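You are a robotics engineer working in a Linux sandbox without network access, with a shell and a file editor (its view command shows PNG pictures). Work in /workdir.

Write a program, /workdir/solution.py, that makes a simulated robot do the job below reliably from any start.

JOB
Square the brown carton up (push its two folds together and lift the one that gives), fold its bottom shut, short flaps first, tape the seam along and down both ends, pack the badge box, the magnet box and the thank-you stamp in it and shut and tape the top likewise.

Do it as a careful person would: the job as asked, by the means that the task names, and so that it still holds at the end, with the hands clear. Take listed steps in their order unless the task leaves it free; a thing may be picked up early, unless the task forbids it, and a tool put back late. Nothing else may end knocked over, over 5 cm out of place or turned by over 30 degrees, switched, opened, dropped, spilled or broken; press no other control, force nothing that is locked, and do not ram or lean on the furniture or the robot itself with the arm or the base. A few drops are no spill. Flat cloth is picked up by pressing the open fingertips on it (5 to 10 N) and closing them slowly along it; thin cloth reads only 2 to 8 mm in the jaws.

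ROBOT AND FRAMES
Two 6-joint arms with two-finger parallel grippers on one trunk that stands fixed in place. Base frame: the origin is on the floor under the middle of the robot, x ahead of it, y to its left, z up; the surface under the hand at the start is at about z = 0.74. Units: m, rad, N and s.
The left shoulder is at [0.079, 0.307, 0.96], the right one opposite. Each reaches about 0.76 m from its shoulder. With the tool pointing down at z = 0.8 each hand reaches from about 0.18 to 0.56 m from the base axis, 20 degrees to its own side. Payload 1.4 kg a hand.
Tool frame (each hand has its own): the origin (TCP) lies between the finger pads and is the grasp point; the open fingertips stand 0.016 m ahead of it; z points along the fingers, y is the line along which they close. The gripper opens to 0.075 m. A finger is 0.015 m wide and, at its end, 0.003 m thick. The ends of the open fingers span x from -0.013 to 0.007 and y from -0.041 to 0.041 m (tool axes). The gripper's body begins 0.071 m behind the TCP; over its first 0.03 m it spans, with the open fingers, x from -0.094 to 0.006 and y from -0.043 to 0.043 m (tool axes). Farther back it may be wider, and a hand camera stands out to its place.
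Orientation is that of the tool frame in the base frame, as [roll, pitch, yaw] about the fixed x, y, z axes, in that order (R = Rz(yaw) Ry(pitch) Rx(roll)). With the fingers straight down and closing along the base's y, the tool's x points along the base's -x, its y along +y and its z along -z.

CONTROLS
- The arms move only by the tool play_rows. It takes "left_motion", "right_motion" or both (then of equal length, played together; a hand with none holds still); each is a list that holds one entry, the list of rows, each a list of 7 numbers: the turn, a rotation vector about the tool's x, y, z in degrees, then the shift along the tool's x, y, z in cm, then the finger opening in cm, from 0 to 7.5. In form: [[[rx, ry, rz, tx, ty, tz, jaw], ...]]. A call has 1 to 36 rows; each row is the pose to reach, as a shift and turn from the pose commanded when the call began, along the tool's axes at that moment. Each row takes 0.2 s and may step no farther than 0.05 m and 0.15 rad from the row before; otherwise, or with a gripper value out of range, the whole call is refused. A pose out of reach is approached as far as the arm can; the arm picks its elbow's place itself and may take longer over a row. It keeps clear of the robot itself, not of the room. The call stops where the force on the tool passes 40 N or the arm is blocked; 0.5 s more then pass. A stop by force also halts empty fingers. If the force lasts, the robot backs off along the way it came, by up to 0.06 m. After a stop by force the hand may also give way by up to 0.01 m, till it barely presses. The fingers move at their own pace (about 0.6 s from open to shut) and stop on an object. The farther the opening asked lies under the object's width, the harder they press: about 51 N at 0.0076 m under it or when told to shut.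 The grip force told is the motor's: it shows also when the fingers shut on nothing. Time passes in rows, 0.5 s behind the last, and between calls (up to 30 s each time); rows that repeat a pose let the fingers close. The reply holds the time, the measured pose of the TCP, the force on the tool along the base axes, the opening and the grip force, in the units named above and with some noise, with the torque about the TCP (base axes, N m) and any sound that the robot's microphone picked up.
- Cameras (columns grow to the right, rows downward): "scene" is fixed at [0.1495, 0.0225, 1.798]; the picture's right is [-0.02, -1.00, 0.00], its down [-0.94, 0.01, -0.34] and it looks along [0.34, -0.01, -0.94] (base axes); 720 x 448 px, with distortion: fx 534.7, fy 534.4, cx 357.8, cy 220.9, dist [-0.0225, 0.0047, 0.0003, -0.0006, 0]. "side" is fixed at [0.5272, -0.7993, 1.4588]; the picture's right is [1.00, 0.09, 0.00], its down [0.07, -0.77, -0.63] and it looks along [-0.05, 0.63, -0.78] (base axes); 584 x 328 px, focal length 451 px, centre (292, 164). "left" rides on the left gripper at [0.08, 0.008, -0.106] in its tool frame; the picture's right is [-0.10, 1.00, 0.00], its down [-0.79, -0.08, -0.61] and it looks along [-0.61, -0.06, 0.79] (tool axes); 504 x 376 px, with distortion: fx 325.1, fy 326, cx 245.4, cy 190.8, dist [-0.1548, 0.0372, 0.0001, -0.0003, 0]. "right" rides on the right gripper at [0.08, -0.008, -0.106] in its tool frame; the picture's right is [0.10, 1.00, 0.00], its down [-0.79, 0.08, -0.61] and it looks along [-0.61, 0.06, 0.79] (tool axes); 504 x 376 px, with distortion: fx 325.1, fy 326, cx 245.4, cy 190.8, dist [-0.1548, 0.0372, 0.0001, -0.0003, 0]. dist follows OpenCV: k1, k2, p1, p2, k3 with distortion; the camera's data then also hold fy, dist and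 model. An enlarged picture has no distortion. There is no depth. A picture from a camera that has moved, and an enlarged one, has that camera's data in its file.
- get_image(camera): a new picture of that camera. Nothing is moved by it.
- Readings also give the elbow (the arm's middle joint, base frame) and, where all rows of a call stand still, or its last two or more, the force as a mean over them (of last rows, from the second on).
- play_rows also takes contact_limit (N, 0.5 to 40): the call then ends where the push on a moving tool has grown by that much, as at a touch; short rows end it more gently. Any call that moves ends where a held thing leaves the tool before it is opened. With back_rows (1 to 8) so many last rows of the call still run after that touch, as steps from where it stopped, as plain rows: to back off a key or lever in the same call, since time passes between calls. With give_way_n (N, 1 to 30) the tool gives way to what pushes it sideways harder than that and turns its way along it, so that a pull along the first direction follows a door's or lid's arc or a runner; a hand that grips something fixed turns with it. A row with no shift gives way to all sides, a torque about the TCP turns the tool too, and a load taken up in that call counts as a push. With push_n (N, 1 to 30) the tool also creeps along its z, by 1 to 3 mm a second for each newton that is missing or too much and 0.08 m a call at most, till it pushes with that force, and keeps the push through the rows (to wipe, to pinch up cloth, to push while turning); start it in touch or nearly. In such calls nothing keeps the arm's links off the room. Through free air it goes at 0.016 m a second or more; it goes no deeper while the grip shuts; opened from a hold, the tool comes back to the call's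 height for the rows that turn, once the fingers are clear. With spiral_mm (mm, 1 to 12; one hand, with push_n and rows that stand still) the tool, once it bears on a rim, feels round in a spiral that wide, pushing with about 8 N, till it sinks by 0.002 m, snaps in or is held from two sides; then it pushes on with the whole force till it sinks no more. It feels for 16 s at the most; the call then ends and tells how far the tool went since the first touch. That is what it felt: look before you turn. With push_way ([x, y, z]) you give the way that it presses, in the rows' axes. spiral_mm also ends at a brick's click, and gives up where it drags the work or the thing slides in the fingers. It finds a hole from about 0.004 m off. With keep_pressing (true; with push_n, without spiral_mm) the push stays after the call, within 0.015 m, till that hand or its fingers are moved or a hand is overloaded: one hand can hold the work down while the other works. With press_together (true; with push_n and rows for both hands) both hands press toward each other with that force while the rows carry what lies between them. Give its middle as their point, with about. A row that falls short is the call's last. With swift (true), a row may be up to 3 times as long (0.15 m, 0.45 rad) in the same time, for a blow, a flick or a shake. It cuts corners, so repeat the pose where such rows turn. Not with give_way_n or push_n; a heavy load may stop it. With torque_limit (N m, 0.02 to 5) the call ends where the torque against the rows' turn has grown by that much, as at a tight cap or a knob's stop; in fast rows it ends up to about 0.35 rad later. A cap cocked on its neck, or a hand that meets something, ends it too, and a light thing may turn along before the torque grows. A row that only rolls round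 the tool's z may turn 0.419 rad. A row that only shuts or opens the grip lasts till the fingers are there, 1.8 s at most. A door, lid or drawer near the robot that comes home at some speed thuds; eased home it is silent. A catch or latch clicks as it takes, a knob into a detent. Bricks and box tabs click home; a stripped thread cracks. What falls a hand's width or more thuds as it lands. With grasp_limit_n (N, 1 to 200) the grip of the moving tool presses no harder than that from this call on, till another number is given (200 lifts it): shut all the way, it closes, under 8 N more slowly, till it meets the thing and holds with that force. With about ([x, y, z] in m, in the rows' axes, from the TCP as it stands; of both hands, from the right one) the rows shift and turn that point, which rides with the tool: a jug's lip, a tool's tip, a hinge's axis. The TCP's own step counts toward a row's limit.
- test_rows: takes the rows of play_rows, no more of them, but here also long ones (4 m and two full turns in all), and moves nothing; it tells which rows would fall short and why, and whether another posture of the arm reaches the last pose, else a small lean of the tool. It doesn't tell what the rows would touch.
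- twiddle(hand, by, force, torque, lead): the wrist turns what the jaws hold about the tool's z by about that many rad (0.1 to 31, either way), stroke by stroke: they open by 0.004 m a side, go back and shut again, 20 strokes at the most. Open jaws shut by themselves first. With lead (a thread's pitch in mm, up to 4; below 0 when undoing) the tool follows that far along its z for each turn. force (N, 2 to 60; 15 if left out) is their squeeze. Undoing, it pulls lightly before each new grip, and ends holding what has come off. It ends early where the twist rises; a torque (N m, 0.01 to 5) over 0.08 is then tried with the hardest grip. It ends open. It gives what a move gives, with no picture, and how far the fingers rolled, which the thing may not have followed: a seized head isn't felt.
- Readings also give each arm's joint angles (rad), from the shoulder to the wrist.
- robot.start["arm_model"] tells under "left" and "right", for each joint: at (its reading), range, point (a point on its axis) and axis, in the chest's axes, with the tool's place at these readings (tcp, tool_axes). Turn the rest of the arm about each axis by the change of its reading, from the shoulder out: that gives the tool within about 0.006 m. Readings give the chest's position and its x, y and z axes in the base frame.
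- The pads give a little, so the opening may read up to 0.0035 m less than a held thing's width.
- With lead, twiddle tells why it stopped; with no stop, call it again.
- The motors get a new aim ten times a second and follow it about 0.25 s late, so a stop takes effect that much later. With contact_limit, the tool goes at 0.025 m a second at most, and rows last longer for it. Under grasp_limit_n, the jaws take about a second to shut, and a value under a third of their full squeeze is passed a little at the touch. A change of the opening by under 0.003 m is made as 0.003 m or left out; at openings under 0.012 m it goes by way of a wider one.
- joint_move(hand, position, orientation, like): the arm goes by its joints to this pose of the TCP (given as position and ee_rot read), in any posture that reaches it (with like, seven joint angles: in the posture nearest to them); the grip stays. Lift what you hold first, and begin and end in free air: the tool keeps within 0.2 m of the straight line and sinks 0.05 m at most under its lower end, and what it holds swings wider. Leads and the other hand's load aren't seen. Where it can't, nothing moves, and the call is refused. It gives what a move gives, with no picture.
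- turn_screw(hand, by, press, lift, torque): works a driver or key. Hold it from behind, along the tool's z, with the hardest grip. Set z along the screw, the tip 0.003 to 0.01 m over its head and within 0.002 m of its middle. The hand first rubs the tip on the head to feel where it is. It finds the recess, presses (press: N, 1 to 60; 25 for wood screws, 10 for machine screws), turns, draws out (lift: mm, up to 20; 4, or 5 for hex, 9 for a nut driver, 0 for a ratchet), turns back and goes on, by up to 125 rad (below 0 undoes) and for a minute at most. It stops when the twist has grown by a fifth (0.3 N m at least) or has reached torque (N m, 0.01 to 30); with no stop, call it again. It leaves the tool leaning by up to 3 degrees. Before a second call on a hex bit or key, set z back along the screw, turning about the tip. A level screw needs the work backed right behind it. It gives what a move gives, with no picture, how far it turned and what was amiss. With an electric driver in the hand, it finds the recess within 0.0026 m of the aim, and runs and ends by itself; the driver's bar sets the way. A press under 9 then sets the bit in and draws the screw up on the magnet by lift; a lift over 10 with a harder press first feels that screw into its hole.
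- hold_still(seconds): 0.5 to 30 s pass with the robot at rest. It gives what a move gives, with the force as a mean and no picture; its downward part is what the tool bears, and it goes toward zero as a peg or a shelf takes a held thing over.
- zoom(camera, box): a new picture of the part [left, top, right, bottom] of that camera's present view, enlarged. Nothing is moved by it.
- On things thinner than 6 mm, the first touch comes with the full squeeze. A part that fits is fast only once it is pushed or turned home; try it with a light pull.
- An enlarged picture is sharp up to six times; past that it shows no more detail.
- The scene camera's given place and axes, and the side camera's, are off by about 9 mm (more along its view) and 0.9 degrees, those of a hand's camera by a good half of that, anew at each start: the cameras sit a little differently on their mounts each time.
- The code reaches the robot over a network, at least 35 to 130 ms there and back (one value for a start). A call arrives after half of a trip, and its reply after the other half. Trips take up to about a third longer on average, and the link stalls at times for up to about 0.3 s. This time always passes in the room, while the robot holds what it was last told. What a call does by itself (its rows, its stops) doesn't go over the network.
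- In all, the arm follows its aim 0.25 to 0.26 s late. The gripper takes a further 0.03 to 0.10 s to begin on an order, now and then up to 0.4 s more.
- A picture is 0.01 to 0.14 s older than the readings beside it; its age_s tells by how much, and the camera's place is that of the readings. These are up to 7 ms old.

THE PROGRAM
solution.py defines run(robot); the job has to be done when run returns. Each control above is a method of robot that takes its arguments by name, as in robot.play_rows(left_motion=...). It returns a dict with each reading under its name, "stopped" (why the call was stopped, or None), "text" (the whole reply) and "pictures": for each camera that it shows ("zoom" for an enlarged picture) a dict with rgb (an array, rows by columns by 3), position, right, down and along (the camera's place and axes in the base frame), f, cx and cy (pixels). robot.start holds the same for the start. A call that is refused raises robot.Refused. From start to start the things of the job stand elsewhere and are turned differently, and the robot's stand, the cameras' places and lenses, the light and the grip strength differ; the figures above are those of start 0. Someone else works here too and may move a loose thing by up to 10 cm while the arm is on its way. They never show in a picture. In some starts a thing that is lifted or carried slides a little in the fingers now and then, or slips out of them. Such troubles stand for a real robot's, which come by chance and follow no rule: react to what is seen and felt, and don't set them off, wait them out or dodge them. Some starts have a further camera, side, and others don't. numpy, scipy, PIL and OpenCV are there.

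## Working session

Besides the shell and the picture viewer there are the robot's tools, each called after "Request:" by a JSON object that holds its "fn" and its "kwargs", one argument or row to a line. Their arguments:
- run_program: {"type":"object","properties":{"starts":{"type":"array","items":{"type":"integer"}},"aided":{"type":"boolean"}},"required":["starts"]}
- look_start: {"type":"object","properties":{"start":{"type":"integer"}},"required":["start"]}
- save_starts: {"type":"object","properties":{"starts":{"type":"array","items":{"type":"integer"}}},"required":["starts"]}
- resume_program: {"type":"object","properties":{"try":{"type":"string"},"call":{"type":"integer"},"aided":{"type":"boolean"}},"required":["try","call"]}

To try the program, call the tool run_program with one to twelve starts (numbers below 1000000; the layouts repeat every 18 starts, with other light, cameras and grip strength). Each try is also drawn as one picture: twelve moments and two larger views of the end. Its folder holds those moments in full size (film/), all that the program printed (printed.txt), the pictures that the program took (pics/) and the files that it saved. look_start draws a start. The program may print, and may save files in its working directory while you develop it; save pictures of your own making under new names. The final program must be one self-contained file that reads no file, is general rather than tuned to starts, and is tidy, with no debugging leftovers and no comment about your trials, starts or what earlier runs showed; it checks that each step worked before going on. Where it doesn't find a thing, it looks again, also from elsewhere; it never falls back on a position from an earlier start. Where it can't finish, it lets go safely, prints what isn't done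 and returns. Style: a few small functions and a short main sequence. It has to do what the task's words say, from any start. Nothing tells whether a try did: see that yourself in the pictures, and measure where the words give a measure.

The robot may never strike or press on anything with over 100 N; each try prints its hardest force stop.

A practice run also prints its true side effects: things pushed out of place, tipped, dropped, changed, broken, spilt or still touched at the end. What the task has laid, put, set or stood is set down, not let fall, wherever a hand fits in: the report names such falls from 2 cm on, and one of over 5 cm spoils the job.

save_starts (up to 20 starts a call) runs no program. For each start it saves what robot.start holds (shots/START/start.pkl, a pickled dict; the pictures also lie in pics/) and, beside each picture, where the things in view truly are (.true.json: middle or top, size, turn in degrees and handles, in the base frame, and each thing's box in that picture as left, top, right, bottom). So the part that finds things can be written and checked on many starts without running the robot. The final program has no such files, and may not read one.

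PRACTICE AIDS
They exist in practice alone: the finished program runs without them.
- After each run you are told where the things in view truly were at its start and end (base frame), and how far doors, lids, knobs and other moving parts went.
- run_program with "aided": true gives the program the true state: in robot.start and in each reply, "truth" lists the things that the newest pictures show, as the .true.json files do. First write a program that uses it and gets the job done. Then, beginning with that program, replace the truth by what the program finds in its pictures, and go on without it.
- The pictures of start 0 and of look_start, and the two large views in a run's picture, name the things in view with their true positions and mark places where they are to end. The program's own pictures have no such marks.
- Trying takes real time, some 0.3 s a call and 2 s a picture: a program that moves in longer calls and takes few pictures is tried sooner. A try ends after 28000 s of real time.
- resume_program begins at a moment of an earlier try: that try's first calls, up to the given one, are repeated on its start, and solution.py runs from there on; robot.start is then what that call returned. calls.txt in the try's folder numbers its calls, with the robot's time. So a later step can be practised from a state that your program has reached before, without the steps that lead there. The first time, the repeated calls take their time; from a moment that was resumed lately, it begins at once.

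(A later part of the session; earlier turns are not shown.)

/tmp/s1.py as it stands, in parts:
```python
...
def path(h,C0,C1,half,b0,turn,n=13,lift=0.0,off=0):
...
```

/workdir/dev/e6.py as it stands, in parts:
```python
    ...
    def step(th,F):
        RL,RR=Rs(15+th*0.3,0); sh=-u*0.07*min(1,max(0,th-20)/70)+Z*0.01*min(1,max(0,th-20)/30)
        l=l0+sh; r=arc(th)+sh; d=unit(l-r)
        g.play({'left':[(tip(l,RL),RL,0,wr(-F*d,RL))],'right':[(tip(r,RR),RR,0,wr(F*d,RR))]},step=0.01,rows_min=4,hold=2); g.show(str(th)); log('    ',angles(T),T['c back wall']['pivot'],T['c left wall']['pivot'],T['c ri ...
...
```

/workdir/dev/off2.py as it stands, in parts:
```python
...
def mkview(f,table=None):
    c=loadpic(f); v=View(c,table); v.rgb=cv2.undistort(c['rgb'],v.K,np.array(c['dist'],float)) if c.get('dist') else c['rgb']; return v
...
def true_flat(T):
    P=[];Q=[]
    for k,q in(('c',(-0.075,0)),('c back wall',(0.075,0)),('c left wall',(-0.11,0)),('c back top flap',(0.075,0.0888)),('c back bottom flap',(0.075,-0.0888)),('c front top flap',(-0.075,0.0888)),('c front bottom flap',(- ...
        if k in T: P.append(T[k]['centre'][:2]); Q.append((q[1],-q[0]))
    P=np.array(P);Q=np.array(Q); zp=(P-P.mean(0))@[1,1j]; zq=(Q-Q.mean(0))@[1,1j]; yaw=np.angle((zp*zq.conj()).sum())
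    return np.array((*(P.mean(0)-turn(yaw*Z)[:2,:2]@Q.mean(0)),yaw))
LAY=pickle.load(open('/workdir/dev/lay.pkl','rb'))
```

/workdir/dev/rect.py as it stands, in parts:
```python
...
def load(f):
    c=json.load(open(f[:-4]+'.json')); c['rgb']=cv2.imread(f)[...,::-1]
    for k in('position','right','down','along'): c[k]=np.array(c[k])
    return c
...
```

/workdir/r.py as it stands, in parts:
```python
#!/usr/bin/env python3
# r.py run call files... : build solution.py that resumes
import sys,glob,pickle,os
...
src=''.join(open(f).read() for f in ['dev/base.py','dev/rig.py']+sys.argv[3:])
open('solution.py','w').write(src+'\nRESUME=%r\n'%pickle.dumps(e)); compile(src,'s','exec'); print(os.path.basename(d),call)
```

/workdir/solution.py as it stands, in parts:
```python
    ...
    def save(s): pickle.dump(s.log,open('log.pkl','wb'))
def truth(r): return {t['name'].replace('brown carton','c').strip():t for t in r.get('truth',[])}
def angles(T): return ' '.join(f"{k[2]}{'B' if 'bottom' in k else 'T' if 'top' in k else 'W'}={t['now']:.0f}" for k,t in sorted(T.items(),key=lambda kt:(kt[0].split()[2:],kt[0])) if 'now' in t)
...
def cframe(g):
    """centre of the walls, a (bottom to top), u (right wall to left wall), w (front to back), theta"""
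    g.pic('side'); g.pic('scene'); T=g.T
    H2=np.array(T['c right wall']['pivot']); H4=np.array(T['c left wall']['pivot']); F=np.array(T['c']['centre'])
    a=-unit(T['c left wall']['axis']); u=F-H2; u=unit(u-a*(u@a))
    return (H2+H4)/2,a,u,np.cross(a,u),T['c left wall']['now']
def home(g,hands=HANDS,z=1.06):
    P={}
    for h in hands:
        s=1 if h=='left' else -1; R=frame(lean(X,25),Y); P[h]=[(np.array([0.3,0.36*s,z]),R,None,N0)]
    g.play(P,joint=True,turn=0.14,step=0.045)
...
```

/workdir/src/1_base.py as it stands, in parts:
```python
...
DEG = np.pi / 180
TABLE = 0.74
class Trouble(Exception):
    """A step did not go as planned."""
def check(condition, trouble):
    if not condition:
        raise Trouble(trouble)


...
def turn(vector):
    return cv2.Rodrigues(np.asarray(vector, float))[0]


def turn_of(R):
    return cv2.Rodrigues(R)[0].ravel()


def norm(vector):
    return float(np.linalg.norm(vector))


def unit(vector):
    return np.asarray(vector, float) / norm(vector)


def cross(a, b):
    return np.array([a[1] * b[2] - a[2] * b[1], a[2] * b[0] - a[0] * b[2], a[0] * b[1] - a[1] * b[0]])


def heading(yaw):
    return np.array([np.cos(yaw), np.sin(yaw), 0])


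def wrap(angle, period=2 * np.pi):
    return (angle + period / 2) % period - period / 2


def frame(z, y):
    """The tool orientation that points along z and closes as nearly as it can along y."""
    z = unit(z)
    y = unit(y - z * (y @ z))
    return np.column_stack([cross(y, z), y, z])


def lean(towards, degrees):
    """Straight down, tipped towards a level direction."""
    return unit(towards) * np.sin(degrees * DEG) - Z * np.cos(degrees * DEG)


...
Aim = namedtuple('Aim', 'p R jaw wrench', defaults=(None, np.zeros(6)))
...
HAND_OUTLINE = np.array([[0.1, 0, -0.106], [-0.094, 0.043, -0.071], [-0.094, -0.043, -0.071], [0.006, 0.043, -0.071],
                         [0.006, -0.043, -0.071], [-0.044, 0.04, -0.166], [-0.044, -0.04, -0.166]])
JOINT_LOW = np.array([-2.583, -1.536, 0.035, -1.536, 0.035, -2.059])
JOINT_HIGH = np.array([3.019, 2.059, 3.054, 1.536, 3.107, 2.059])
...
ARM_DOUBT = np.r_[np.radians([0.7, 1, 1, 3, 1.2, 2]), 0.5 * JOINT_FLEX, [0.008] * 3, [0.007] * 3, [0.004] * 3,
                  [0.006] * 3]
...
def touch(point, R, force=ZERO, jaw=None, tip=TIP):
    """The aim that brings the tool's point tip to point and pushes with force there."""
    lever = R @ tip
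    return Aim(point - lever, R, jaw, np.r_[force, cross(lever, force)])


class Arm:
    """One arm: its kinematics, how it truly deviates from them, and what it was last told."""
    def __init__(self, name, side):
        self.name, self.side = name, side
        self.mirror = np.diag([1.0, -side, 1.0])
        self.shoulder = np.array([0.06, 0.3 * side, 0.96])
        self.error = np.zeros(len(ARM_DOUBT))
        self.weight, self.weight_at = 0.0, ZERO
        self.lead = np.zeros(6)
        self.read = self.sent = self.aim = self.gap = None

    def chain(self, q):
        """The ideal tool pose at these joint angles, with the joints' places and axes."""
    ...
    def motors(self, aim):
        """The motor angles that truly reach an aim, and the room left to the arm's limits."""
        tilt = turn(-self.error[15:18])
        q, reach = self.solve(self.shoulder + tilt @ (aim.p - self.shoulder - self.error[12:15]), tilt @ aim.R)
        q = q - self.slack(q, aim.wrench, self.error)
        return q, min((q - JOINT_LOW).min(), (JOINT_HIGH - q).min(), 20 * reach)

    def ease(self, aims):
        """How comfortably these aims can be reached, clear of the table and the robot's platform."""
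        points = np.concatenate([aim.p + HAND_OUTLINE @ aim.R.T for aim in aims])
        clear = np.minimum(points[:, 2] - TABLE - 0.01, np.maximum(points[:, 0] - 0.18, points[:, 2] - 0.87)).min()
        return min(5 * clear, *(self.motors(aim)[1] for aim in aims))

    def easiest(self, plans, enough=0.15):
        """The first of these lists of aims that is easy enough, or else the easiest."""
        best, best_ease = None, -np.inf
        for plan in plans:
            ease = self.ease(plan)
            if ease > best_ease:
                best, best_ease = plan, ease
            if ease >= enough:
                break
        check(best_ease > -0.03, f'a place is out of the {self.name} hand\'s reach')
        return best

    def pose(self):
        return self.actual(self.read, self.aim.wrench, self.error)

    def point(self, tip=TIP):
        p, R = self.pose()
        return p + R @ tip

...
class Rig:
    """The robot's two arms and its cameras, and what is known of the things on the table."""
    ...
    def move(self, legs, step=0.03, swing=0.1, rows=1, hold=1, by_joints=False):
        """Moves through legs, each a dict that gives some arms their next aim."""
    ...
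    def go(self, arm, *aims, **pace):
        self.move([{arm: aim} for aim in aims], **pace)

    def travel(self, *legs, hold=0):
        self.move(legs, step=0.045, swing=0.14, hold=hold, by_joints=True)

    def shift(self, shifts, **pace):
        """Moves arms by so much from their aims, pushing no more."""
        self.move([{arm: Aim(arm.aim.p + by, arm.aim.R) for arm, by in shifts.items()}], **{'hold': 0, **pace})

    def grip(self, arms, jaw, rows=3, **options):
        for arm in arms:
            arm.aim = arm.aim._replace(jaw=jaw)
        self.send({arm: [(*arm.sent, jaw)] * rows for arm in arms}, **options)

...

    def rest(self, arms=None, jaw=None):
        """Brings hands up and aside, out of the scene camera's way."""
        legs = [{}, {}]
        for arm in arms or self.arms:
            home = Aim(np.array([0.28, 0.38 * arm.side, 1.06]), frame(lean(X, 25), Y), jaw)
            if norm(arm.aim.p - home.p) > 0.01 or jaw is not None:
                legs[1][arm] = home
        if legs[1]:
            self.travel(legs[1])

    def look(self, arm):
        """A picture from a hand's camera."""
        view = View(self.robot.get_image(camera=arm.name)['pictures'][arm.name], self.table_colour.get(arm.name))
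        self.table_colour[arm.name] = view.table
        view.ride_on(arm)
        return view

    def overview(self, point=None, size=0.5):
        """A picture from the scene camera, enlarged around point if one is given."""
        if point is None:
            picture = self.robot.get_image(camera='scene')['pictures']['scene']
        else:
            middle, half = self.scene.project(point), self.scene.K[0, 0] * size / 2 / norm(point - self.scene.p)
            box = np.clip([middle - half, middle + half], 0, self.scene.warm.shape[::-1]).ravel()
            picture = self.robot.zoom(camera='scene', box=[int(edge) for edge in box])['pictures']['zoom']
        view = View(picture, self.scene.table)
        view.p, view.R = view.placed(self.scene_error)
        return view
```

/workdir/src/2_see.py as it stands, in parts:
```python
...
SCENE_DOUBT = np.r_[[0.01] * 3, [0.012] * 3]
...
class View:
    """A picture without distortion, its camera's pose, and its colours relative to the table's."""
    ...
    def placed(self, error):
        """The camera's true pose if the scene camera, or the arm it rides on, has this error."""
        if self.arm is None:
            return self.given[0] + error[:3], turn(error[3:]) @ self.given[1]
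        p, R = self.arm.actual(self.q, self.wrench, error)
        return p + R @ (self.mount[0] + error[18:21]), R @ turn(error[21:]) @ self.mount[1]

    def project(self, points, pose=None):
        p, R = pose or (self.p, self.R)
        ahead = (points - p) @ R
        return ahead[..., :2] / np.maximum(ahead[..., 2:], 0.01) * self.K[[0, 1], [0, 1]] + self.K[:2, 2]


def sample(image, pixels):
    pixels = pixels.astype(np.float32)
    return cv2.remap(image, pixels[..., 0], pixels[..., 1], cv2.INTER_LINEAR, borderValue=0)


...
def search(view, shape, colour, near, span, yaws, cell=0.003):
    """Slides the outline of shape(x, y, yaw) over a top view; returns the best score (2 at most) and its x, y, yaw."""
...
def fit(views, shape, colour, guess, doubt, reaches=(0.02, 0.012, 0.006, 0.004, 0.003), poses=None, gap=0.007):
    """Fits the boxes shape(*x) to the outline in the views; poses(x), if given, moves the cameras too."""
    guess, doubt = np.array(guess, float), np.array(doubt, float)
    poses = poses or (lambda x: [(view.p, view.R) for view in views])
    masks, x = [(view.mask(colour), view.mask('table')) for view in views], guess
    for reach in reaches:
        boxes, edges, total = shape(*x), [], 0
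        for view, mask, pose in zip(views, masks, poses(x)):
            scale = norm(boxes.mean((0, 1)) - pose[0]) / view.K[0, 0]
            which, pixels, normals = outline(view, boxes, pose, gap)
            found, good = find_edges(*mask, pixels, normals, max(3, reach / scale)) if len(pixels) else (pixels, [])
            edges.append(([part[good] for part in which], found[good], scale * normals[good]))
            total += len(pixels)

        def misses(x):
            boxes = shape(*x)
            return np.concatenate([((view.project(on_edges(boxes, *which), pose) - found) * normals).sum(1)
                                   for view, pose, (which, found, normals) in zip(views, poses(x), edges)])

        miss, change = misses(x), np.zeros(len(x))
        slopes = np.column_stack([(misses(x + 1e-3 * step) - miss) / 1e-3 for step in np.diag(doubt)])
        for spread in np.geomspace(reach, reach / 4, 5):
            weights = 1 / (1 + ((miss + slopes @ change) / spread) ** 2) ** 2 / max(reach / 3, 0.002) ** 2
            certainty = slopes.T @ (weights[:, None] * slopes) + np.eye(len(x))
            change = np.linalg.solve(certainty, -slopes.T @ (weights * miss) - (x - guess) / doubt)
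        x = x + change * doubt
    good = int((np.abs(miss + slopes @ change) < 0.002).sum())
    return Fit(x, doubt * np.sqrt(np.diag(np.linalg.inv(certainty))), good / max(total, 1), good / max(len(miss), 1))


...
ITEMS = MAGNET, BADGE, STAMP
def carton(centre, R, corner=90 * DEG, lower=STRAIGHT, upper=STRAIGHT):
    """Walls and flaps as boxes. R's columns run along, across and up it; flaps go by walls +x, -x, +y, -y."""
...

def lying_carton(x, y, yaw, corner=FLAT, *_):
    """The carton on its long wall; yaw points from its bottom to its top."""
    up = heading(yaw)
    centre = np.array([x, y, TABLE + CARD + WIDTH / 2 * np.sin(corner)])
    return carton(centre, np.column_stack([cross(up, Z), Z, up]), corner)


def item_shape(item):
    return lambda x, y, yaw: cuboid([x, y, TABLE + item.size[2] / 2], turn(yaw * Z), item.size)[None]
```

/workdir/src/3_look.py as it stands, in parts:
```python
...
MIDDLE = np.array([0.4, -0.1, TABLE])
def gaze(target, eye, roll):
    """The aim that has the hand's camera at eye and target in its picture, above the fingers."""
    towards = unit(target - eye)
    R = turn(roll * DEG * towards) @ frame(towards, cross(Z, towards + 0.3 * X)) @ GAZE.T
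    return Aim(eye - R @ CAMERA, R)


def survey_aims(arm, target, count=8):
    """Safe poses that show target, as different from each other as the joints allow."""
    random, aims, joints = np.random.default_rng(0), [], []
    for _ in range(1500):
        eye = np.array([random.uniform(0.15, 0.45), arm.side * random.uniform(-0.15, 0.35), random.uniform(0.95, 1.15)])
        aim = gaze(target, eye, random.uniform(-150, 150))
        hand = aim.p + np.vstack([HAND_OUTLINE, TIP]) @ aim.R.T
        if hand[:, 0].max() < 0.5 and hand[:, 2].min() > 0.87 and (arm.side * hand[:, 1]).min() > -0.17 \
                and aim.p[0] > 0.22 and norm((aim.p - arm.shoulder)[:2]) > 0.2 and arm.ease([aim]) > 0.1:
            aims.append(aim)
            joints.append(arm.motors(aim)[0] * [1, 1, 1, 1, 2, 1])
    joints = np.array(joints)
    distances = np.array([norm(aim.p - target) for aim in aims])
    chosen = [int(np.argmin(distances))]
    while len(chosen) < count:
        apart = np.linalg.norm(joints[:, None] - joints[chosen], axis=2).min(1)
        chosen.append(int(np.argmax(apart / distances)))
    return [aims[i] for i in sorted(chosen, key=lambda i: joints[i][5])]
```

```bash
cd /workdir; python3 - <<'E'
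import re
s=open('src/1_base.py').read()
s=s.replace('''    def ease(self, aims):
        """How comfortably these aims can be reached, clear of the table and the robot's platform."""
        points = np.concatenate([aim.p + HAND_OUTLINE @ aim.R.T for aim in aims])
        clear = np.minimum(points[:, 2] - TABLE - 0.01, np.maximum(points[:, 0] - 0.18, points[:, 2] - 0.87)).min()
        return min(5 * clear, *(self.motors(aim)[1] for aim in aims))

    def easiest(self, plans, enough=0.15):
        """The first of these lists of aims that is easy enough, or else the easiest."""
        best, best_ease = None, -np.inf
        for plan in plans:
            ease = self.ease(plan)
            if ease > best_ease:
                best, best_ease = plan, ease
            if ease >= enough:
                break
        check(best_ease > -0.03, f'a place is out of the {self.name} hand\\'s reach')
        return best
''','''    def ease(self, aims, above=0.0):
        """How comfortably these aims can be reached, clear of the table and the robot's platform."""
        points = np.concatenate([aim.p + HAND_OUTLINE @ aim.R.T for aim in aims])
        clear = np.minimum(points[:, 2] - TABLE - above, np.maximum(points[:, 0] - 0.175, points[:, 2] - 0.87)).min()
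        return min(8 * clear, *(self.motors(aim)[1] for aim in aims))

    def easiest(self, plans, enough=0.15, least=-np.inf, above=0.0):
        """The first of these lists of aims that is easy enough, or else the easiest; None if all are too hard."""
        best = None
        for plan in plans:
            ease = self.ease(plan, above)
            if ease > least:
                best, least = plan, ease
            if ease >= enough:
                break
        return best
''')
s=s.replace('''    def shift(self, shifts''','''    def swing(self, arm, aim):
        """Lets the robot find its own way through free air; this also renews what the arm was last told."""
        q = np.clip(arm.motors(aim)[0], JOINT_LOW + 0.005, JOINT_HIGH - 0.005)
        p, R = arm.chain(q)[:2]
        self.take_in(self.robot.joint_move(hand=arm.name, position=p.tolist(), like=np.insert(q, 2, 0).tolist(),
                                           orientation=Rotation.from_matrix(R).as_euler('xyz').tolist()))
        arm.sent, arm.aim, arm.lead = (p, R), aim._replace(jaw=arm.aim.jaw), np.zeros(6)

    def shift(self, shifts''')
a=s.index('    def rest(self'); b=s.index('    def look(self')
s=s[:a]+'''    def rest(self):
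        """Brings the hands up and aside, out of the scene camera's way."""
        leg = {arm: arm.home for arm in self.arms if norm(arm.aim.p - arm.home.p) > 0.01}
        if leg:
            self.travel(leg)

'''+s[b:]
s=s.replace('''        self.error = np.zeros(len(ARM_DOUBT))
''','''        self.home = Aim(np.array([0.28, 0.38 * side, 1.06]), frame(lean(X, 25), Y))
        self.error = np.zeros(len(ARM_DOUBT))
''')
s=s.replace('''        view = View(self.robot.get_image(camera=arm.name)['pictures'][arm.name], self.table_colour.get(arm.name))
''','''        reply = self.robot.get_image(camera=arm.name)
        self.take_in(reply)
        view = View(reply['pictures'][arm.name], self.table_colour.get(arm.name))
''')
open('src/1_base.py','w').write(s)
E
cat >> src/3_look.py <<'E'

def spot(view, shape, colour, near, span, yaws, least=1.15):
    """The x, y and yaw of a thing within span of near, or None if the view does not show it."""
    score, place = search(view, shape, colour, near, span, yaws)
    if score < least:
        return None
    found = fit([view], shape, colour, place, [0.01, 0.01, 0.15], (0.012, 0.008, 0.005, 0.003), gap=0.005)
    return found.x if found.seen > 0.3 else None


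def views_around(rig, arm):
    """The scene camera's view, and then views from a hand's camera over its side of the table."""
    rig.rest()
    yield rig.overview()
    for x, y in ((0.4, 0.35), (0.4, 0.1), (0.6, 0.2), (0.45, 0.6), (0.25, 0.2), (0.55, -0.1)):
        target = np.array([x, arm.side * y, TABLE])
        eye = np.array([0.22, arm.side * (0.15 + y / 2), 1.18])
        rig.travel({arm: arm.easiest([gaze(target, eye, roll)] for roll in (0, 30, -30))[0]}, hold=1)
        yield rig.look(arm)


def find(rig, arm, name, spotter):
    """Looks for a thing, from one place after the other."""
    for view in views_around(rig, arm):
        place = spotter(view)
        if place is not None:
            return place
    raise Trouble(f'the {name} is nowhere to be seen')


def slot_darkness(view, x, y, yaw):
    """How dark the slots between the upper flaps are, if the flat carton lies this way round."""
    along, across = np.meshgrid(np.r_[-0.115:-0.06:0.005, 0.06:0.115:0.005], np.arange(-0.012, 0.012, 0.001))
    up = heading(yaw)
    points = [x, y, TABLE + 0.01] + along[..., None] * up + (0.035 + across[..., None]) * cross(Z, up)
    light = sample(view.light, view.project(points)) + 1
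    return np.median(1 - light.min(0) / np.median(light, 0))


def spot_flat(view):
    place = spot(view, lying_carton, 'brown', MIDDLE, 0.35, np.arange(-90, 90, 5) * DEG, least=1.0)
    if place is None:
        return None
    yaw = max((place[2], wrap(place[2] + np.pi)), key=lambda yaw: slot_darkness(view, *place[:2], yaw))
    return np.r_[place[:2], yaw]


def find_flat(rig):
    """The flat carton's x, y and yaw, and an enlarged view of it."""
    place = find(rig, rig.right, 'carton', spot_flat)
    rig.rest()
    view = rig.overview(on_table(place), 0.55)
    return fit([view], lying_carton, 'brown', place, [0.02, 0.02, 0.1]).x, view


def on_table(place, height=0.0):
    return np.array([place[0], place[1], TABLE + height])


def survey(rig, arm, target):
    views = []
    for aim in survey_aims(arm, target):
        try:
            rig.swing(arm, aim)
        except rig.robot.Refused:
            continue
        rig.go(arm, aim, hold=0)
        views.append(rig.look(arm))
    rig.swing(arm, arm.home)
    return views


def calibrate(rig):
    """Looks at the flat carton from many sides and works out how the arms and cameras differ from their readings."""
    for arm in rig.arms:
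        rig.swing(arm, arm.home)
    place, view = find_flat(rig)
    views = [view] + survey(rig, rig.left, on_table(place)) + survey(rig, rig.right, on_table(place))
    later = fit([rig.overview(on_table(place), 0.55)], lying_carton, 'brown', place, [0.02, 0.02, 0.1])
    check(later.seen > 0.4 and norm((later.x - place) * [1, 1, 0.2]) < 0.002, 'the carton moved while it was measured')

    def errors(x):
        return dict(zip((None, rig.left, rig.right), np.split(x[3:], [6, 6 + len(ARM_DOUBT)])))

    found = fit(views, lying_carton, 'brown', np.r_[place, np.zeros(6 + 2 * len(ARM_DOUBT))],
                np.r_[0.03, 0.03, 0.1, SCENE_DOUBT, ARM_DOUBT, ARM_DOUBT],
                (0.05, 0.04, 0.03, 0.02, 0.012, 0.006, 0.004, 0.003),
                lambda x: [view.placed(errors(x)[view.arm]) for view in views])
    note('cal', found, views=views, poses=[view.placed(errors(found.x)[view.arm]) for view in views])  #dev
    check(found.matched > 0.6 and found.seen > 0.3, 'the cameras do not agree on where the carton is')
    rig.scene_error, rig.left.error, rig.right.error = errors(found.x).values()
    for arm in rig.arms:
        rig.swing(arm, arm.home)

E
sed -i 's/def survey_aims(arm, target, count=8)/def survey_aims(arm, target, count=9)/' src/3_look.py
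sed -i 's/^def lying_carton(x, y, yaw, corner=FLAT, \*_):/def lying_carton(x, y, yaw, corner=FLAT):/; s/boxes, edges, total = shape(\*x), \[\], 0/boxes, edges, total = shape(*x[:count]), [], 0/; s/            boxes = shape(\*x)$/            boxes = shape(*x[:count])/' src/2_see.py
python3 - <<'E'
s=open('/workdir/src/2_see.py').read()
s=s.replace('''    """Fits the boxes shape(*x) to the outline in the views; poses(x), if given, moves the cameras too."""
    guess, doubt = np.array(guess, float), np.array(doubt, float)
''','''    """Fits the boxes shape(*x) to the outline in the views; with poses(x), all of x but three moves the cameras."""
    guess, doubt, count = np.array(guess, float), np.array(doubt, float), 3 if poses else len(guess)
''')
open('/workdir/src/2_see.py','w').write(s)
E
cat > src/4_items.py <<'E'

# ---- the three things to pack

OPEN = 0.075
GENTLE = 15
ASIDE = 0.3


def spot_item(view, item, near=np.array([0.45, 0.15]), span=0.35):
    return spot(view, item_shape(item), item.colour, near, span, np.arange(-90, 90, 10) * DEG)


def grasps(item, place, leans=(0, 10, 20, 30, -10)):
    """Ways to take an item across its width, the most upright first; each with a pose to look from."""
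    for degrees in leans:
        for yaw in sorted((place[2], place[2] + np.pi), key=lambda yaw: -np.cos(yaw)):
            R = frame(lean(heading(yaw), degrees), cross(Z, heading(yaw)))
            p = on_table(place, 0.022)
            yield [Aim(p - 0.05 * R[:, 2] + 0.05 * Z, R, OPEN), Aim(p, R)]


def rakes(arm, item, place):
    """Ways to draw an item nearer with the fingertips on its top; each with a pose to look from."""
    top = on_table(place, item.size[2])
    out = unit((top - arm.shoulder) * [1, 1, 0])
    for degrees in (20, 30, 40, 50):
        R = frame(lean(out, degrees), cross(Z, out))
        yield [touch(top - 0.05 * R[:, 2] + 0.05 * Z, R, jaw=0.02), touch(top + 0.005 * Z, R), touch(top, R, -3 * Z),
               touch(top - 0.09 * out, R, -3 * Z), touch(top - 0.09 * out + 0.06 * Z, R)]


def take(rig, item, leans=(0, 10, 20, 30, -10)):
    """Takes an item in the left hand, looking at it from close by first."""
    arm, place = rig.left, rig.places.pop(item.name, None)
    for _ in range(7):
        if place is None:
            place = find(rig, arm, item.name, lambda view: spot_item(view, item))
        plan = arm.easiest(grasps(item, place, leans), 0.1, 0.05, above=0.04) or arm.easiest(rakes(arm, item, place))
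        rig.travel({arm: plan[0]}, hold=1)
        place = spot_item(rig.look(arm), item, place, 0.13)
        note('item', item.name, place)  #dev
        if place is None or norm(on_table(place) - plan[1].p * [1, 1, 0] - TABLE * Z) > 0.03:
            continue
        plan = arm.easiest(grasps(item, place, leans), 0.1, 0.05, above=0.04)
        if plan is None:
            plan = arm.easiest(rakes(arm, item, place), least=0)
            check(plan, f'the {item.name} is out of reach')
            rig.go(arm, *plan, step=0.015, rows=2, hold=0)
            place[:2] = plan[-1].p[:2]
        elif norm(turn_of(arm.aim.R.T @ plan[0].R)) < 0.5:
            rig.go(arm, plan[1]._replace(p=plan[1].p + 0.035 * Z, jaw=OPEN), plan[1], step=0.02)
            rig.grip([arm], 0, rows=5, grasp_limit_n=GENTLE)
            check(abs(arm.gap - item.size[1]) < 0.006, f'the {item.name} is not in the fingers')
            return
    raise Trouble(f'the {item.name} could not be taken')


def free_spots(rig, item):
    """Places at the left where an item has room."""
    others = [rig.places[other.name] for other in ITEMS if other.name in rig.places and other != item]
    spots = [np.array([x, y]) for y in (0.325, 0.37) for x in np.arange(0.28, 0.51, 0.02)]
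    return sorted(spots, key=lambda spot: -min([0.098] + [norm(spot - other[:2]) for other in others]))


def put_aside(rig, item):
    """Sets an item down at the left, out of the carton's way and within easy reach."""
    arm = rig.left
    take(rig, item)
    held = arm.aim
    level = turn(np.arctan2(held.R[0, 1], held.R[1, 1]) * Z) @ held.R
    spots = [Aim(on_table(spot, 0.023), level) for spot in free_spots(rig, item)]
    down = arm.easiest(([aim] for aim in spots), 0.08, above=0.04)[0]
    rig.go(arm, held._replace(p=held.p + 0.045 * Z, jaw=None), down._replace(p=down.p + 0.045 * Z), swing=0.14, hold=0)
    check(arm.gap > item.size[1] / 2, f'the {item.name} slipped from the fingers')
    rig.go(arm, down, step=0.012)
    rig.grip([arm], OPEN, grasp_limit_n=200)
    rig.shift({arm: 0.08 * Z})
    rig.places[item.name] = np.r_[down.p[:2], 0]


def clear_table(rig):
    """Makes room for the carton."""
    rig.rest()
    view = rig.overview()
    for item in ITEMS:
        place = spot_item(view, item)
        rig.places[item.name] = find(rig, rig.left, item.name, lambda v: spot_item(v, item)) if place is None else place
    for item in sorted(ITEMS, key=lambda item: norm(rig.places[item.name][:2] - [0.3, ASIDE])):
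        if rig.places[item.name][1] < ASIDE or rig.places[item.name][0] > 0.52:
            put_aside(rig, item)

E
cat > src/5_square.py <<'E'

# ---- squaring the carton up

FLAT_PLACE = np.array([0.385, -0.07, 0.0])


def centre_flat(rig):
    """Slides the flat carton between the arms with a fingertip of each, its bottom towards the robot."""
    for _ in range(9):
        place = find_flat(rig)[0]
        note('flat', place)  #dev
        if (np.abs(place - FLAT_PLACE) < [0.012, 0.015, 4 * DEG]).all():
            rig.places['carton'] = place
            return
        swing = np.clip(-place[2], -40 * DEG, 40 * DEG)
        goal = on_table(FLAT_PLACE) - 0.045 * X * (abs(place[2]) > 35 * DEG)

        def fingers(share, height, force=0):
            middle = on_table(place) + (goal - on_table(place)) * share + height * Z
            across = cross(Z, heading(swing * (share - 0.5)))
            return {arm: touch(middle + 0.105 * arm.side * across, frame(lean(X - arm.side * Y, 20), Y), -force * Z, 0)
                    for arm in rig.arms}

        rig.travel(fingers(0, 0.09))
        rig.move([fingers(0, 0.014), fingers(0, 0.008, 3.5)], step=0.02, rows=2)
        rig.move([fingers(share, 0.008, 3.5) for share in (0.25, 0.5, 0.75, 1)], step=0.015, hold=2)
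        rig.move([fingers(1, 0.08)], hold=0)
    raise Trouble('the flat carton could not be brought between the arms')

E
cat > src/9_main.py <<'E'

# ---- the job

def back_off(rig):
    """Lets go, and brings both hands up and aside."""
    for action in (lambda: rig.grip(rig.arms, OPEN, grasp_limit_n=200),
                   lambda: rig.shift({arm: max(0.03, 0.95 - arm.aim.p[2]) * Z for arm in rig.arms}),
                   lambda: rig.swing(rig.left, rig.left.home), lambda: rig.swing(rig.right, rig.right.home)):
        try:
            action()
        except (Trouble, rig.robot.Refused):
            continue


def attempt(rig, step, tries=3):
    for _ in range(tries):
        try:
            step(rig)
            return True
        except (Trouble, rig.robot.Refused) as trouble:
            print(f'{step.__name__}: {trouble}')
            note('TROUBLE', step.__name__, trouble)  #dev
            back_off(rig)
    return False


STEPS = 'calibrate clear_table centre_flat'.split()
E
cat > dev/wrap.py <<'E'

import pickle,inspect,traceback,sys
np.set_printoptions(precision=3,suppress=True,linewidth=220)
_LOG=open('log.txt','w'); D=dict(n=0,T={},gauge=np.zeros(3),gp=np.zeros(3),pics=[],notes=[],t=0); RIG=None
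def log(*a): print(*a,file=_LOG,flush=True)
def mm(v): return '['+' '.join(str(int(round(1000*x))) for x in v)+']'
def ii(v): return '['+' '.join(str(int(round(x))) for x in v)+']'
def mine(p): return D['gp']+[*D['gauge'][:2],0]+turn(D['gauge'][2]*Z)@(np.array(p)-D['gp'])
def true_flat(T):
    P=[];Q=[]
    for k,q in(('c',(-0.075,0)),('c back wall',(0.075,0)),('c back top flap',(0.075,0.0888)),('c back bottom flap',(0.075,-0.0888)),('c front top flap',(-0.075,0.0888)),('c front bottom flap',(-0.075,-0.0888))):
        if k in T: P.append(T[k]['centre'][:2]); Q.append((q[1],-q[0]))
    P=np.array(P);Q=np.array(Q); zp=(P-P.mean(0))@[1,1j]; zq=(Q-Q.mean(0))@[1,1j]; yaw=np.angle((zp*zq.conj()).sum())
    return np.array((*(P.mean(0)-turn(yaw*Z)[:2,:2]@Q.mean(0)),yaw))
def true_box(T=None):
    T=T or D['T']; H2=np.array(T['c right wall']['pivot']); H4=np.array(T['c left wall']['pivot']); a=-unit(T['c left wall']['axis']); u=unit(T['c front top flap']['axis']); G=turn(D['gauge'][2]*Z)
    return mine((H2+H4)/2),G@a,G@u
def box_line():
    T=D['T']
    try:
        C,a,u=true_box(); f=lambda e:'/'.join(str(int(round(T[f'c {w} {e} flap']['now']))) if f'c {w} {e} flap' in T else '?' for w in('left','right','front','back'))
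        return f"C{mm(C)} el{np.degrees(np.arcsin(a[2])):.0f} az{wrap(np.arctan2(u[1],u[0]),np.pi)/DEG:.0f} W{T['c left wall']['now']:.0f} B{f('bottom')} T{f('top')}"
    except KeyError: return ''
class Proxy:
    def __init__(s,robot): s.r=robot; s.Refused=robot.Refused; s.start=robot.start; s.see(robot.start)
    def see(s,r):
        D['fresh']={t['name'].replace('brown carton','c').strip():t for t in r.get('truth',[])}; D['T'].update(D['fresh']); D['t']=r.get('time',D['t'])
    def __getattr__(s,name):
        def call(**k):
            D['n']+=1; r=getattr(s.r,name)(**k); s.see(r); D['r']=r
            who=[f.function for f in inspect.stack(0)[1:9] if f.function not in('send','move','go','travel','grip','shift','swing','settle','look','overview','attempt','run','<lambda>','<module>')]; D['who']=who[0] if who else ''
            if name in('get_image','zoom'): log(f"#{D['n']} pic {k['camera']} {D['who']}")
            else: D['pending']=name
            return r
        return call
_take=Rig.take_in
def take_in(s,r):
    _take(s,r)
    if D.pop('pending',None) and s.left.aim:
        t=f"#{D['n']} {D['t']:.0f}s {D['who']}"
        for a in s.arms:
            if norm(a.aim.p-a.home.p)>0.01:
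                p,R=a.pose(); t+=f" |{a.name[0]}{mm(a.point())} e{mm(p-a.aim.p)}{norm(turn_of(R.T@a.aim.R))/DEG:.0f}d F{ii(r[a.name+'_ft_force'])} g{a.gap*1000:.0f}"
        log(t,box_line(),*[f'{k}:{v}' for k,v in r.items() if k=='heard' or k=='stopped' and v or 'reach' in k or 'leant' in k])
Rig.take_in=take_in
def _wrap_view(fn):
    def f(s,*a,**k):
        v=fn(s,*a,**k); D['pics'].append(dict(n=D['n'],p=v.p,R=v.R,table=v.table,T=dict(D['T']),fresh=list(D['fresh']),who=D['who'],arms=[x.pose() for x in s.arms],gauge=(D['gauge'],D['gp']))); return v
    return f
Rig.look=_wrap_view(Rig.look); Rig.overview=_wrap_view(Rig.overview)
def note(kind,*a,**k):
    T=D['T']
    try:
        if kind=='cal':
            F=a[0]; log('  cal seen %.2f matched %.2f'%(F.seen,F.matched),'z',np.round(F.x[9:]/np.r_[ARM_DOUBT,ARM_DOUBT],1).tolist().__repr__().replace(', ',' '))
            tf=true_flat(T); D['gauge']=F.x[:3]-tf; D['gp']=np.r_[tf[:2],0]; log('  gauge',np.round(D['gauge']*[1000,1000,1/DEG],1))
        elif kind=='item' and a[1] is not None: t=T[a[0]]; log('  item',a[0],mm(a[1][:2]),'err',mm(a[1][:2]-mine(t['centre'])[:2]),round(wrap((a[1][2]-D['gauge'][2])/DEG-t['yaw'],180)))
        elif kind=='flat': tf=true_flat(T); log('  flat',np.round(a[0]*[1000,1000,1/DEG],1),'err',mm(a[0][:2]-mine([*tf[:2],0])[:2]),round(wrap(a[0][2]-D['gauge'][2]-tf[2])/DEG,1))
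        else: log('  '+kind,*a)
    except KeyError: log('  '+kind,*a)
def run(robot):
    global RIG
    P=Proxy(robot); first=0
    if 'RESUME' in globals():
        d,state,name=pickle.loads(RESUME); D.update(d); D['pics']=[]; rig=Rig.__new__(Rig); rig.robot=P; rig.left,rig.right=rig.arms=Arm('left',1),Arm('right',-1)
        for a,st in zip(rig.arms,state.pop('arms')): a.__dict__.update(st); a.aim=Aim(*a.aim)
        v=View.__new__(View); v.__dict__.update(state.pop('scene')); v.warm=np.zeros(v.warm); rig.scene=v; rig.__dict__.update(state); first=STEPS.index(name) if name in STEPS else 0
    else: rig=Rig(P)
    RIG=rig; snaps={}
    def snap(name):
        st={k:v for k,v in rig.__dict__.items() if k not in('robot','left','right','arms','scene','heard')}; st['heard']=[]
        st['arms']=[{**{k:v for k,v in a.__dict__.items() if k!='home'},'aim':tuple(a.aim)} for a in rig.arms]
        st['scene']={**{k:getattr(rig.scene,k) for k in('K','p','R','given','table','arm')},'warm':rig.scene.warm.shape}
        snaps[name]=(D['n'],pickle.dumps(({k:D[k] for k in('n','T','gauge','gp','t')},st,name))); pickle.dump(snaps,open('snaps.pkl','wb')); pickle.dump(D['pics'],open('pics.pkl','wb'))
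    try:
        for name in STEPS[first:]:
            snap(name); log(f"== {name} #{D['n']} {D['t']:.0f}s",box_line())
            if not attempt(rig,globals()[name],globals().get('TRIES',3)): log('== FAILED',name); break
        else: snap('end'); log(f"== end #{D['n']} {D['t']:.0f}s",box_line())
    except Exception: log('== CRASH',traceback.format_exc())
    pickle.dump(D['pics'],open('pics.pkl','wb'))
E
cat > mk.py <<'E'
#!/usr/bin/env python3
# mk.py [-r RUN[_startN] STEP] [-s "steps"] [-t tries] [extra files]
import sys,glob,pickle,os,argparse
a=argparse.ArgumentParser(); a.add_argument('-r',nargs=2); a.add_argument('-s'); a.add_argument('-u'); a.add_argument('-t',type=int); a.add_argument('files',nargs='*'); a=a.parse_args()
src=''.join(open(f).read() for f in sorted(glob.glob('src/*.py'))+['dev/wrap.py']+a.files)
if a.s: src+='\nSTEPS=%r\n'%a.s.split()
if a.u: src+='\nSTEPS=STEPS[:STEPS.index(%r)+1]\n'%a.u
if a.t: src+='\nTRIES=%d\n'%a.t
if a.r:
    r,*st=a.r[0].split(':'); d=glob.glob('runs/%03d_start%s'%(int(r),st[0] if st else '*'))[0]; n,b=pickle.load(open(d+'/snaps.pkl','rb'))[a.r[1]]; src+='\nRESUME=%r\n'%b; print(os.path.basename(d),'call',n)
compile(src,'s','exec'); open('solution.py','w').write(src)
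E
chmod +x mk.py; ./mk.py; cat > /tmp/a.py <<'E'
exec(open('dev/off2.py').read())
arm=Arm('left',1)
for s,T in LAY.items():
    line=str(s); v=mkview(f'shots/{s}/pics/000_scene.png'); p=spot_flat(v); line+=' %s %s'%(None if p is None else (round(p[2]/DEG),[round(float(slot_darkness(v,*p[:2],p[2]+k)),2) for k in(0,np.pi)]),round(true_flat(T)[2]/DEG))
    for it in ITEMS:
        pl=np.r_[T[it.name]['centre'][:2],T[it.name]['yaw']*DEG]; g=arm.easiest(grasps(it,pl),0.1,0.05,above=0.04); r=arm.easiest(rakes(arm,it,pl))
        line+=f' | {pl[:2]} '+(f'lean {np.arccos(-g[1].R[2,2])/DEG:.0f}' if g else f'RAKE {arm.ease(r):.2f}')
    print(line)
E
python3 /tmp/a.py
```

```text
0 (0, [0.54, 0.02]) -1 | [ 0.606 -0.003] RAKE 0.51 | [0.318 0.043] lean 0 | [ 0.43  -0.009] lean 0
1 (0, [0.4, 0.02]) 1 | [0.373 0.115] lean 0 | [0.262 0.081] lean 10 | [ 0.578 -0.041] RAKE 0.43
2 (-2, [0.3, 0.15]) -2 | [0.398 0.148] lean 0 | [0.228 0.263] lean 10 | [0.436 0.236] lean 0
3 (4, [0.57, 0.03]) 3 | [ 0.536 -0.042] lean 30 | [ 0.222 -0.019] lean 10 | [0.417 0.077] lean 0
4 (17, [0.55, 0.01]) 18 | [0.347 0.152] lean 0 | [0.528 0.114] lean 10 | [0.393 0.279] lean 0
5 (-27, [0.48, 0.02]) -27 | [0.428 0.013] lean 0 | [0.568 0.063] lean 20 | [ 0.595 -0.097] RAKE 0.21
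6 (-5, [0.39, 0.0]) -4 | [0.387 0.064] lean 0 | [0.285 0.066] lean 0 | [0.496 0.074] lean 0
7 (-18, [0.59, 0.02]) -18 | [0.32  0.097] lean 0 | [0.475 0.119] lean 0 | [0.527 0.254] lean 0
8 (15, [0.62, 0.09]) 15 | [0.332 0.185] lean 0 | [0.437 0.274] lean 0 | [0.47  0.141] lean 0
9 (11, [0.48, 0.02]) 10 | [0.422 0.069] lean 0 | [0.369 0.185] lean 0 | [0.566 0.084] lean 20
10 (25, [0.54, 0.16]) 25 | [0.365 0.293] lean 0 | [0.246 0.251] lean 0 | [0.577 0.172] lean 20
11 None 3 | [0.463 0.123] lean 0 | [0.312 0.106] lean 0 | [0.556 0.092] RAKE 0.60
12 (15, [0.64, 0.02]) 15 | [0.451 0.061] lean 0 | [0.31  0.207] lean 0 | [0.601 0.12 ] lean 30
13 (-4, [0.56, 0.01]) -5 | [0.428 0.133] lean 0 | [0.316 0.066] lean 0 | [0.549 0.076] lean 20
14 (-21, [0.46, 0.04]) -22 | [0.436 0.163] lean 0 | [ 0.451 -0.01 ] lean 10 | [0.701 0.06 ] RAKE 0.21
15 None 6 | [0.611 0.204] lean 20 | [0.413 0.148] lean 0 | [0.498 0.107] lean 0
16 (-4, [0.6, 0.01]) -2 | [0.292 0.034] lean 0 | [ 0.366 -0.077] lean 10 | [ 0.272 -0.066] lean 20
17 (79, [0.51, 0.03]) 79 | [0.327 0.009] lean 0 | [0.206 0.041] lean 10 | [0.327 0.112] lean 0
```

Request:
{"fn": "run_program", "kwargs": {
  "starts": [1,5,17],
  "aided": true
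}}

```text
start 1: the program ran to its end; ended at 6 s after 7 calls; force stops 0; side effects: none; picture: runs/053_start1/film.png
truly, at the start (base frame, m): brown carton middle [0.357, -0.127, 0.742], turned -89.0 degrees; badge box middle [0.262, 0.081, 0.755], turned 151.0 degrees; brown carton inside top [0.312, -0.127, 0.818], turned -89.0 degrees; magnet box middle [0.373, 0.115, 0.757], turned -135.0 degrees; thank-you stamp middle [0.578, -0.041, 0.752], turned -154.0 degrees; brown carton back wall middle [0.358, -0.277, 0.751], turned to 178.0 degrees (shut 90.0, open 0.0); brown carton back bottom flap middle [0.269, -0.277, 0.751], turned to 0.0 degrees (shut 90.0, open 0.0); brown carton front bottom flap middle [0.268, -0.128, 0.742], turned to 0.0 degrees (shut 90.0, open 0.0); brown carton left wall middle [0.356, -0.092, 0.748], turned to 2.0 degrees (shut 90.0, open 0.0); brown carton back top flap middle [0.447, -0.276, 0.751], turned to 0.0 degrees (shut 90.0, open 0.0); brown carton left bottom flap middle [0.271, -0.092, 0.748], turned to 0.0 degrees (shut 90.0, open 0.0); brown carton front top flap middle [0.445, -0.126, 0.742], turned to 0.0 degrees (shut 90.0, open 0.0); brown carton left top flap middle [0.441, -0.091, 0.748], turned to 0.0 degrees (shut 90.0, open 0.0); teal tape gun middle [0.479, -0.595, 0.769], turned 20.0 degrees
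truly, at the end (base frame, m): brown carton middle [0.357, -0.127, 0.742], turned -89.0 degrees; badge box middle [0.262, 0.081, 0.755], turned 151.0 degrees; brown carton inside top [0.312, -0.127, 0.818], turned -89.0 degrees; magnet box middle [0.373, 0.115, 0.757], turned -135.0 degrees; thank-you stamp middle [0.578, -0.041, 0.752], turned -154.0 degrees; brown carton left wall middle [0.356, -0.092, 0.748], turned to 2.0 degrees (shut 90.0, open 0.0); brown carton left bottom flap middle [0.271, -0.092, 0.748], turned to 0.0 degrees (shut 90.0, open 0.0); brown carton front bottom flap middle [0.268, -0.128, 0.742], turned to 0.0 degrees (shut 90.0, open 0.0); brown carton left top flap middle [0.441, -0.091, 0.748], turned to 0.0 degrees (shut 90.0, open 0.0); brown carton front top flap middle [0.445, -0.126, 0.742], turned to 0.0 degrees (shut 90.0, open 0.0); brown carton back wall middle [0.358, -0.277, 0.751], turned to 178.0 degrees (shut 90.0, open 0.0); brown carton back bottom flap middle [0.269, -0.277, 0.751], turned to 0.0 degrees (shut 90.0, open 0.0); brown carton back top flap middle [0.447, -0.276, 0.751], turned to 0.0 degrees (shut 90.0, open 0.0); teal tape gun middle [0.479, -0.595, 0.769], turned 20.0 degrees
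truly, parts that move: brown carton back wall turns from 90 (shut) to 0 (open) degrees: 178 at the start, 178 to 178 on the way, 178 at the end; brown carton back bottom flap turns from 90 (shut) to 0 (open) degrees: 0 at the start, 0 to 0 on the way, 0 at the end; brown carton front bottom flap turns from 90 (shut) to 0 (open) degrees: 0 at the start, 0 to 0 on the way, 0 at the end; brown carton left wall turns from 90 (shut) to 0 (open) degrees: 2 at the start, 2 to 2 on the way, 2 at the end; brown carton back top flap turns from 90 (shut) to 0 (open) degrees: 0 at the start, 0 to 0 on the way, 0 at the end; brown carton left bottom flap turns from 90 (shut) to 0 (open) degrees: 0 at the start, 0 to 0 on the way, 0 at the end; brown carton front top flap turns from 90 (shut) to 0 (open) degrees: 0 at the start, 0 to 0 on the way, 0 at the end; brown carton left top flap turns from 90 (shut) to 0 (open) degrees: 0 at the start, 0 to 0 on the way, 0 at the end

start 5: the program ran to its end; ended at 6 s after 7 calls; force stops 0; side effects: none; picture: runs/053_start5/film.png
truly, at the start (base frame, m): badge box middle [0.568, 0.063, 0.755], turned -179.0 degrees; brown carton inside top [0.39, -0.209, 0.818], turned -117.0 degrees; magnet box middle [0.428, 0.013, 0.757], turned 23.0 degrees; thank-you stamp middle [0.595, -0.097, 0.752], turned -149.0 degrees; brown carton back wall middle [0.362, -0.363, 0.751], turned to 178.0 degrees (shut 90.0, open 0.0); brown carton back bottom flap middle [0.283, -0.323, 0.751], turned to 0.0 degrees (shut 90.0, open 0.0); brown carton right wall middle [0.346, -0.395, 0.744], turned to 2.0 degrees (shut 90.0, open 0.0); brown carton right bottom flap middle [0.27, -0.356, 0.744], turned to -0.0 degrees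 (shut 90.0, open 0.0); brown carton back top flap middle [0.441, -0.403, 0.751], turned to 0.0 degrees (shut 90.0, open 0.0); brown carton right top flap middle [0.421, -0.433, 0.744], turned to -0.0 degrees (shut 90.0, open 0.0); brown carton front bottom flap middle [0.35, -0.189, 0.742], turned to 0.0 degrees (shut 90.0, open 0.0); brown carton left wall middle [0.446, -0.198, 0.748], turned to 2.0 degrees (shut 90.0, open 0.0); brown carton left bottom flap middle [0.37, -0.16, 0.748], turned to 0.0 degrees (shut 90.0, open 0.0); brown carton front top flap middle [0.509, -0.27, 0.742], turned to 0.0 degrees (shut 90.0, open 0.0); brown carton left top flap middle [0.521, -0.237, 0.748], turned to 0.0 degrees (shut 90.0, open 0.0); teal tape gun middle [0.556, -0.662, 0.769], turned 19.0 degrees
truly, at the end (base frame, m): brown carton middle [0.43, -0.23, 0.742], turned -117.0 degrees; badge box middle [0.568, 0.063, 0.755], turned -179.0 degrees; brown carton inside top [0.39, -0.209, 0.818], turned -117.0 degrees; magnet box middle [0.428, 0.013, 0.757], turned 23.0 degrees; thank-you stamp middle [0.595, -0.097, 0.752], turned -149.0 degrees; brown carton back bottom flap middle [0.283, -0.323, 0.751], turned to 0.0 degrees (shut 90.0, open 0.0); brown carton right bottom flap middle [0.27, -0.356, 0.744], turned to -0.0 degrees (shut 90.0, open 0.0); brown carton back wall middle [0.362, -0.363, 0.751], turned to 178.0 degrees (shut 90.0, open 0.0); brown carton right wall middle [0.346, -0.395, 0.744], turned to 2.0 degrees (shut 90.0, open 0.0); brown carton back top flap middle [0.441, -0.403, 0.751], turned to 0.0 degrees (shut 90.0, open 0.0); brown carton right top flap middle [0.421, -0.433, 0.744], turned to -0.0 degrees (shut 90.0, open 0.0); brown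 carton front bottom flap middle [0.35, -0.189, 0.742], turned to 0.0 degrees (shut 90.0, open 0.0); brown carton left bottom flap middle [0.37, -0.16, 0.748], turned to 0.0 degrees (shut 90.0, open 0.0); brown carton left wall middle [0.446, -0.198, 0.748], turned to 2.0 degrees (shut 90.0, open 0.0); brown carton front top flap middle [0.509, -0.27, 0.742], turned to 0.0 degrees (shut 90.0, open 0.0); brown carton left top flap middle [0.521, -0.237, 0.748], turned to 0.0 degrees (shut 90.0, open 0.0)
truly, parts that move: brown carton back wall turns from 90 (shut) to 0 (open) degrees: 178 at the start, 178 to 178 on the way, 178 at the end; brown carton back bottom flap turns from 90 (shut) to 0 (open) degrees: 0 at the start, 0 to 0 on the way, 0 at the end; brown carton right wall turns from 90 (shut) to 0 (open) degrees: 2 at the start, 2 to 2 on the way, 2 at the end; brown carton right bottom flap turns from 90 (shut) to 0 (open) degrees: -0 at the start, -0 to -0 on the way, -0 at the end; brown carton back top flap turns from 90 (shut) to 0 (open) degrees: 0 at the start, 0 to 0 on the way, 0 at the end; brown carton right top flap turns from 90 (shut) to 0 (open) degrees: -0 at the start, -0 to -0 on the way, -0 at the end; brown carton front bottom flap turns from 90 (shut) to 0 (open) degrees: 0 at the start, 0 to 0 on the way, 0 at the end; brown carton left wall turns from 90 (shut) to 0 (open) degrees: 2 at the start, 2 to 2 on the way, 2 at the end

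start 17: the program ran to its end; ended at 6 s after 7 calls; force stops 0; side effects: none; picture: runs/053_start17/film.png
truly, at the start (base frame, m): badge box middle [0.206, 0.041, 0.755], turned -30.0 degrees; brown carton inside top [0.273, -0.254, 0.818], turned -11.0 degrees; magnet box middle [0.327, 0.009, 0.757], turned 89.0 degrees; thank-you stamp middle [0.327, 0.112, 0.752], turned 128.0 degrees; brown carton left top flap middle [0.263, -0.12, 0.748], turned to 0.0 degrees (shut 90.0, open 0.0); brown carton front top flap middle [0.298, -0.123, 0.742], turned to 0.0 degrees (shut 90.0, open 0.0); brown carton left bottom flap middle [0.231, -0.287, 0.748], turned to 0.0 degrees (shut 90.0, open 0.0); brown carton front bottom flap middle [0.265, -0.298, 0.742], turned to 0.0 degrees (shut 90.0, open 0.0); brown carton left wall middle [0.247, -0.204, 0.748], turned to 2.0 degrees (shut 90.0, open 0.0); brown carton back bottom flap middle [0.412, -0.326, 0.751], turned to 0.0 degrees (shut 90.0, open 0.0); brown carton back top flap middle [0.446, -0.151, 0.751], turned to 0.0 degrees (shut 90.0, open 0.0); brown carton back wall middle [0.429, -0.238, 0.751], turned to 178.0 degrees (shut 90.0, open 0.0); brown carton right bottom flap middle [0.447, -0.328, 0.744], turned to -0.0 degrees (shut 90.0, open 0.0); teal tape gun middle [0.433, -0.545, 0.769], turned -8.0 degrees; leaflet middle [0.68, -0.115, 0.873], turned -94.0 degrees
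truly, at the end (base frame, m): brown carton middle [0.282, -0.21, 0.742], turned -11.0 degrees; badge box middle [0.206, 0.041, 0.755], turned -30.0 degrees; brown carton inside top [0.273, -0.254, 0.818], turned -11.0 degrees; magnet box middle [0.327, 0.009, 0.757], turned 89.0 degrees; thank-you stamp middle [0.327, 0.112, 0.752], turned 128.0 degrees; brown carton front top flap middle [0.298, -0.123, 0.742], turned to 0.0 degrees (shut 90.0, open 0.0); brown carton left top flap middle [0.263, -0.12, 0.748], turned to 0.0 degrees (shut 90.0, open 0.0); brown carton back top flap middle [0.446, -0.151, 0.751], turned to 0.0 degrees (shut 90.0, open 0.0); brown carton left wall middle [0.247, -0.204, 0.748], turned to 2.0 degrees (shut 90.0, open 0.0); brown carton back wall middle [0.429, -0.238, 0.751], turned to 178.0 degrees (shut 90.0, open 0.0); brown carton front bottom flap middle [0.265, -0.298, 0.742], turned to 0.0 degrees (shut 90.0, open 0.0); brown carton left bottom flap middle [0.231, -0.287, 0.748], turned to 0.0 degrees (shut 90.0, open 0.0); brown carton back bottom flap middle [0.412, -0.326, 0.751], turned to 0.0 degrees (shut 90.0, open 0.0); brown carton right bottom flap middle [0.447, -0.328, 0.744], turned to -0.0 degrees (shut 90.0, open 0.0); leaflet middle [0.68, -0.115, 0.873], turned -94.0 degrees; teal tape gun middle [0.433, -0.545, 0.769], turned -8.0 degrees
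truly, parts that move: brown carton left top flap turns from 90 (shut) to 0 (open) degrees: 0 at the start, 0 to 0 on the way, 0 at the end; brown carton front top flap turns from 90 (shut) to 0 (open) degrees: 0 at the start, 0 to 0 on the way, 0 at the end; brown carton left bottom flap turns from 90 (shut) to 0 (open) degrees: 0 at the start, 0 to 0 on the way, 0 at the end; brown carton front bottom flap turns from 90 (shut) to 0 (open) degrees: 0 at the start, 0 to 0 on the way, 0 at the end; brown carton left wall turns from 90 (shut) to 0 (open) degrees: 2 at the start, 2 to 2 on the way, 2 at the end; brown carton back bottom flap turns from 90 (shut) to 0 (open) degrees: 0 at the start, 0 to 0 on the way, 0 at the end; brown carton back top flap turns from 90 (shut) to 0 (open) degrees: 0 at the start, 0 to 0 on the way, 0 at the end; brown carton back wall turns from 90 (shut) to 0 (open) degrees: 178 at the start, 178 to 178 on the way, 178 at the end
```

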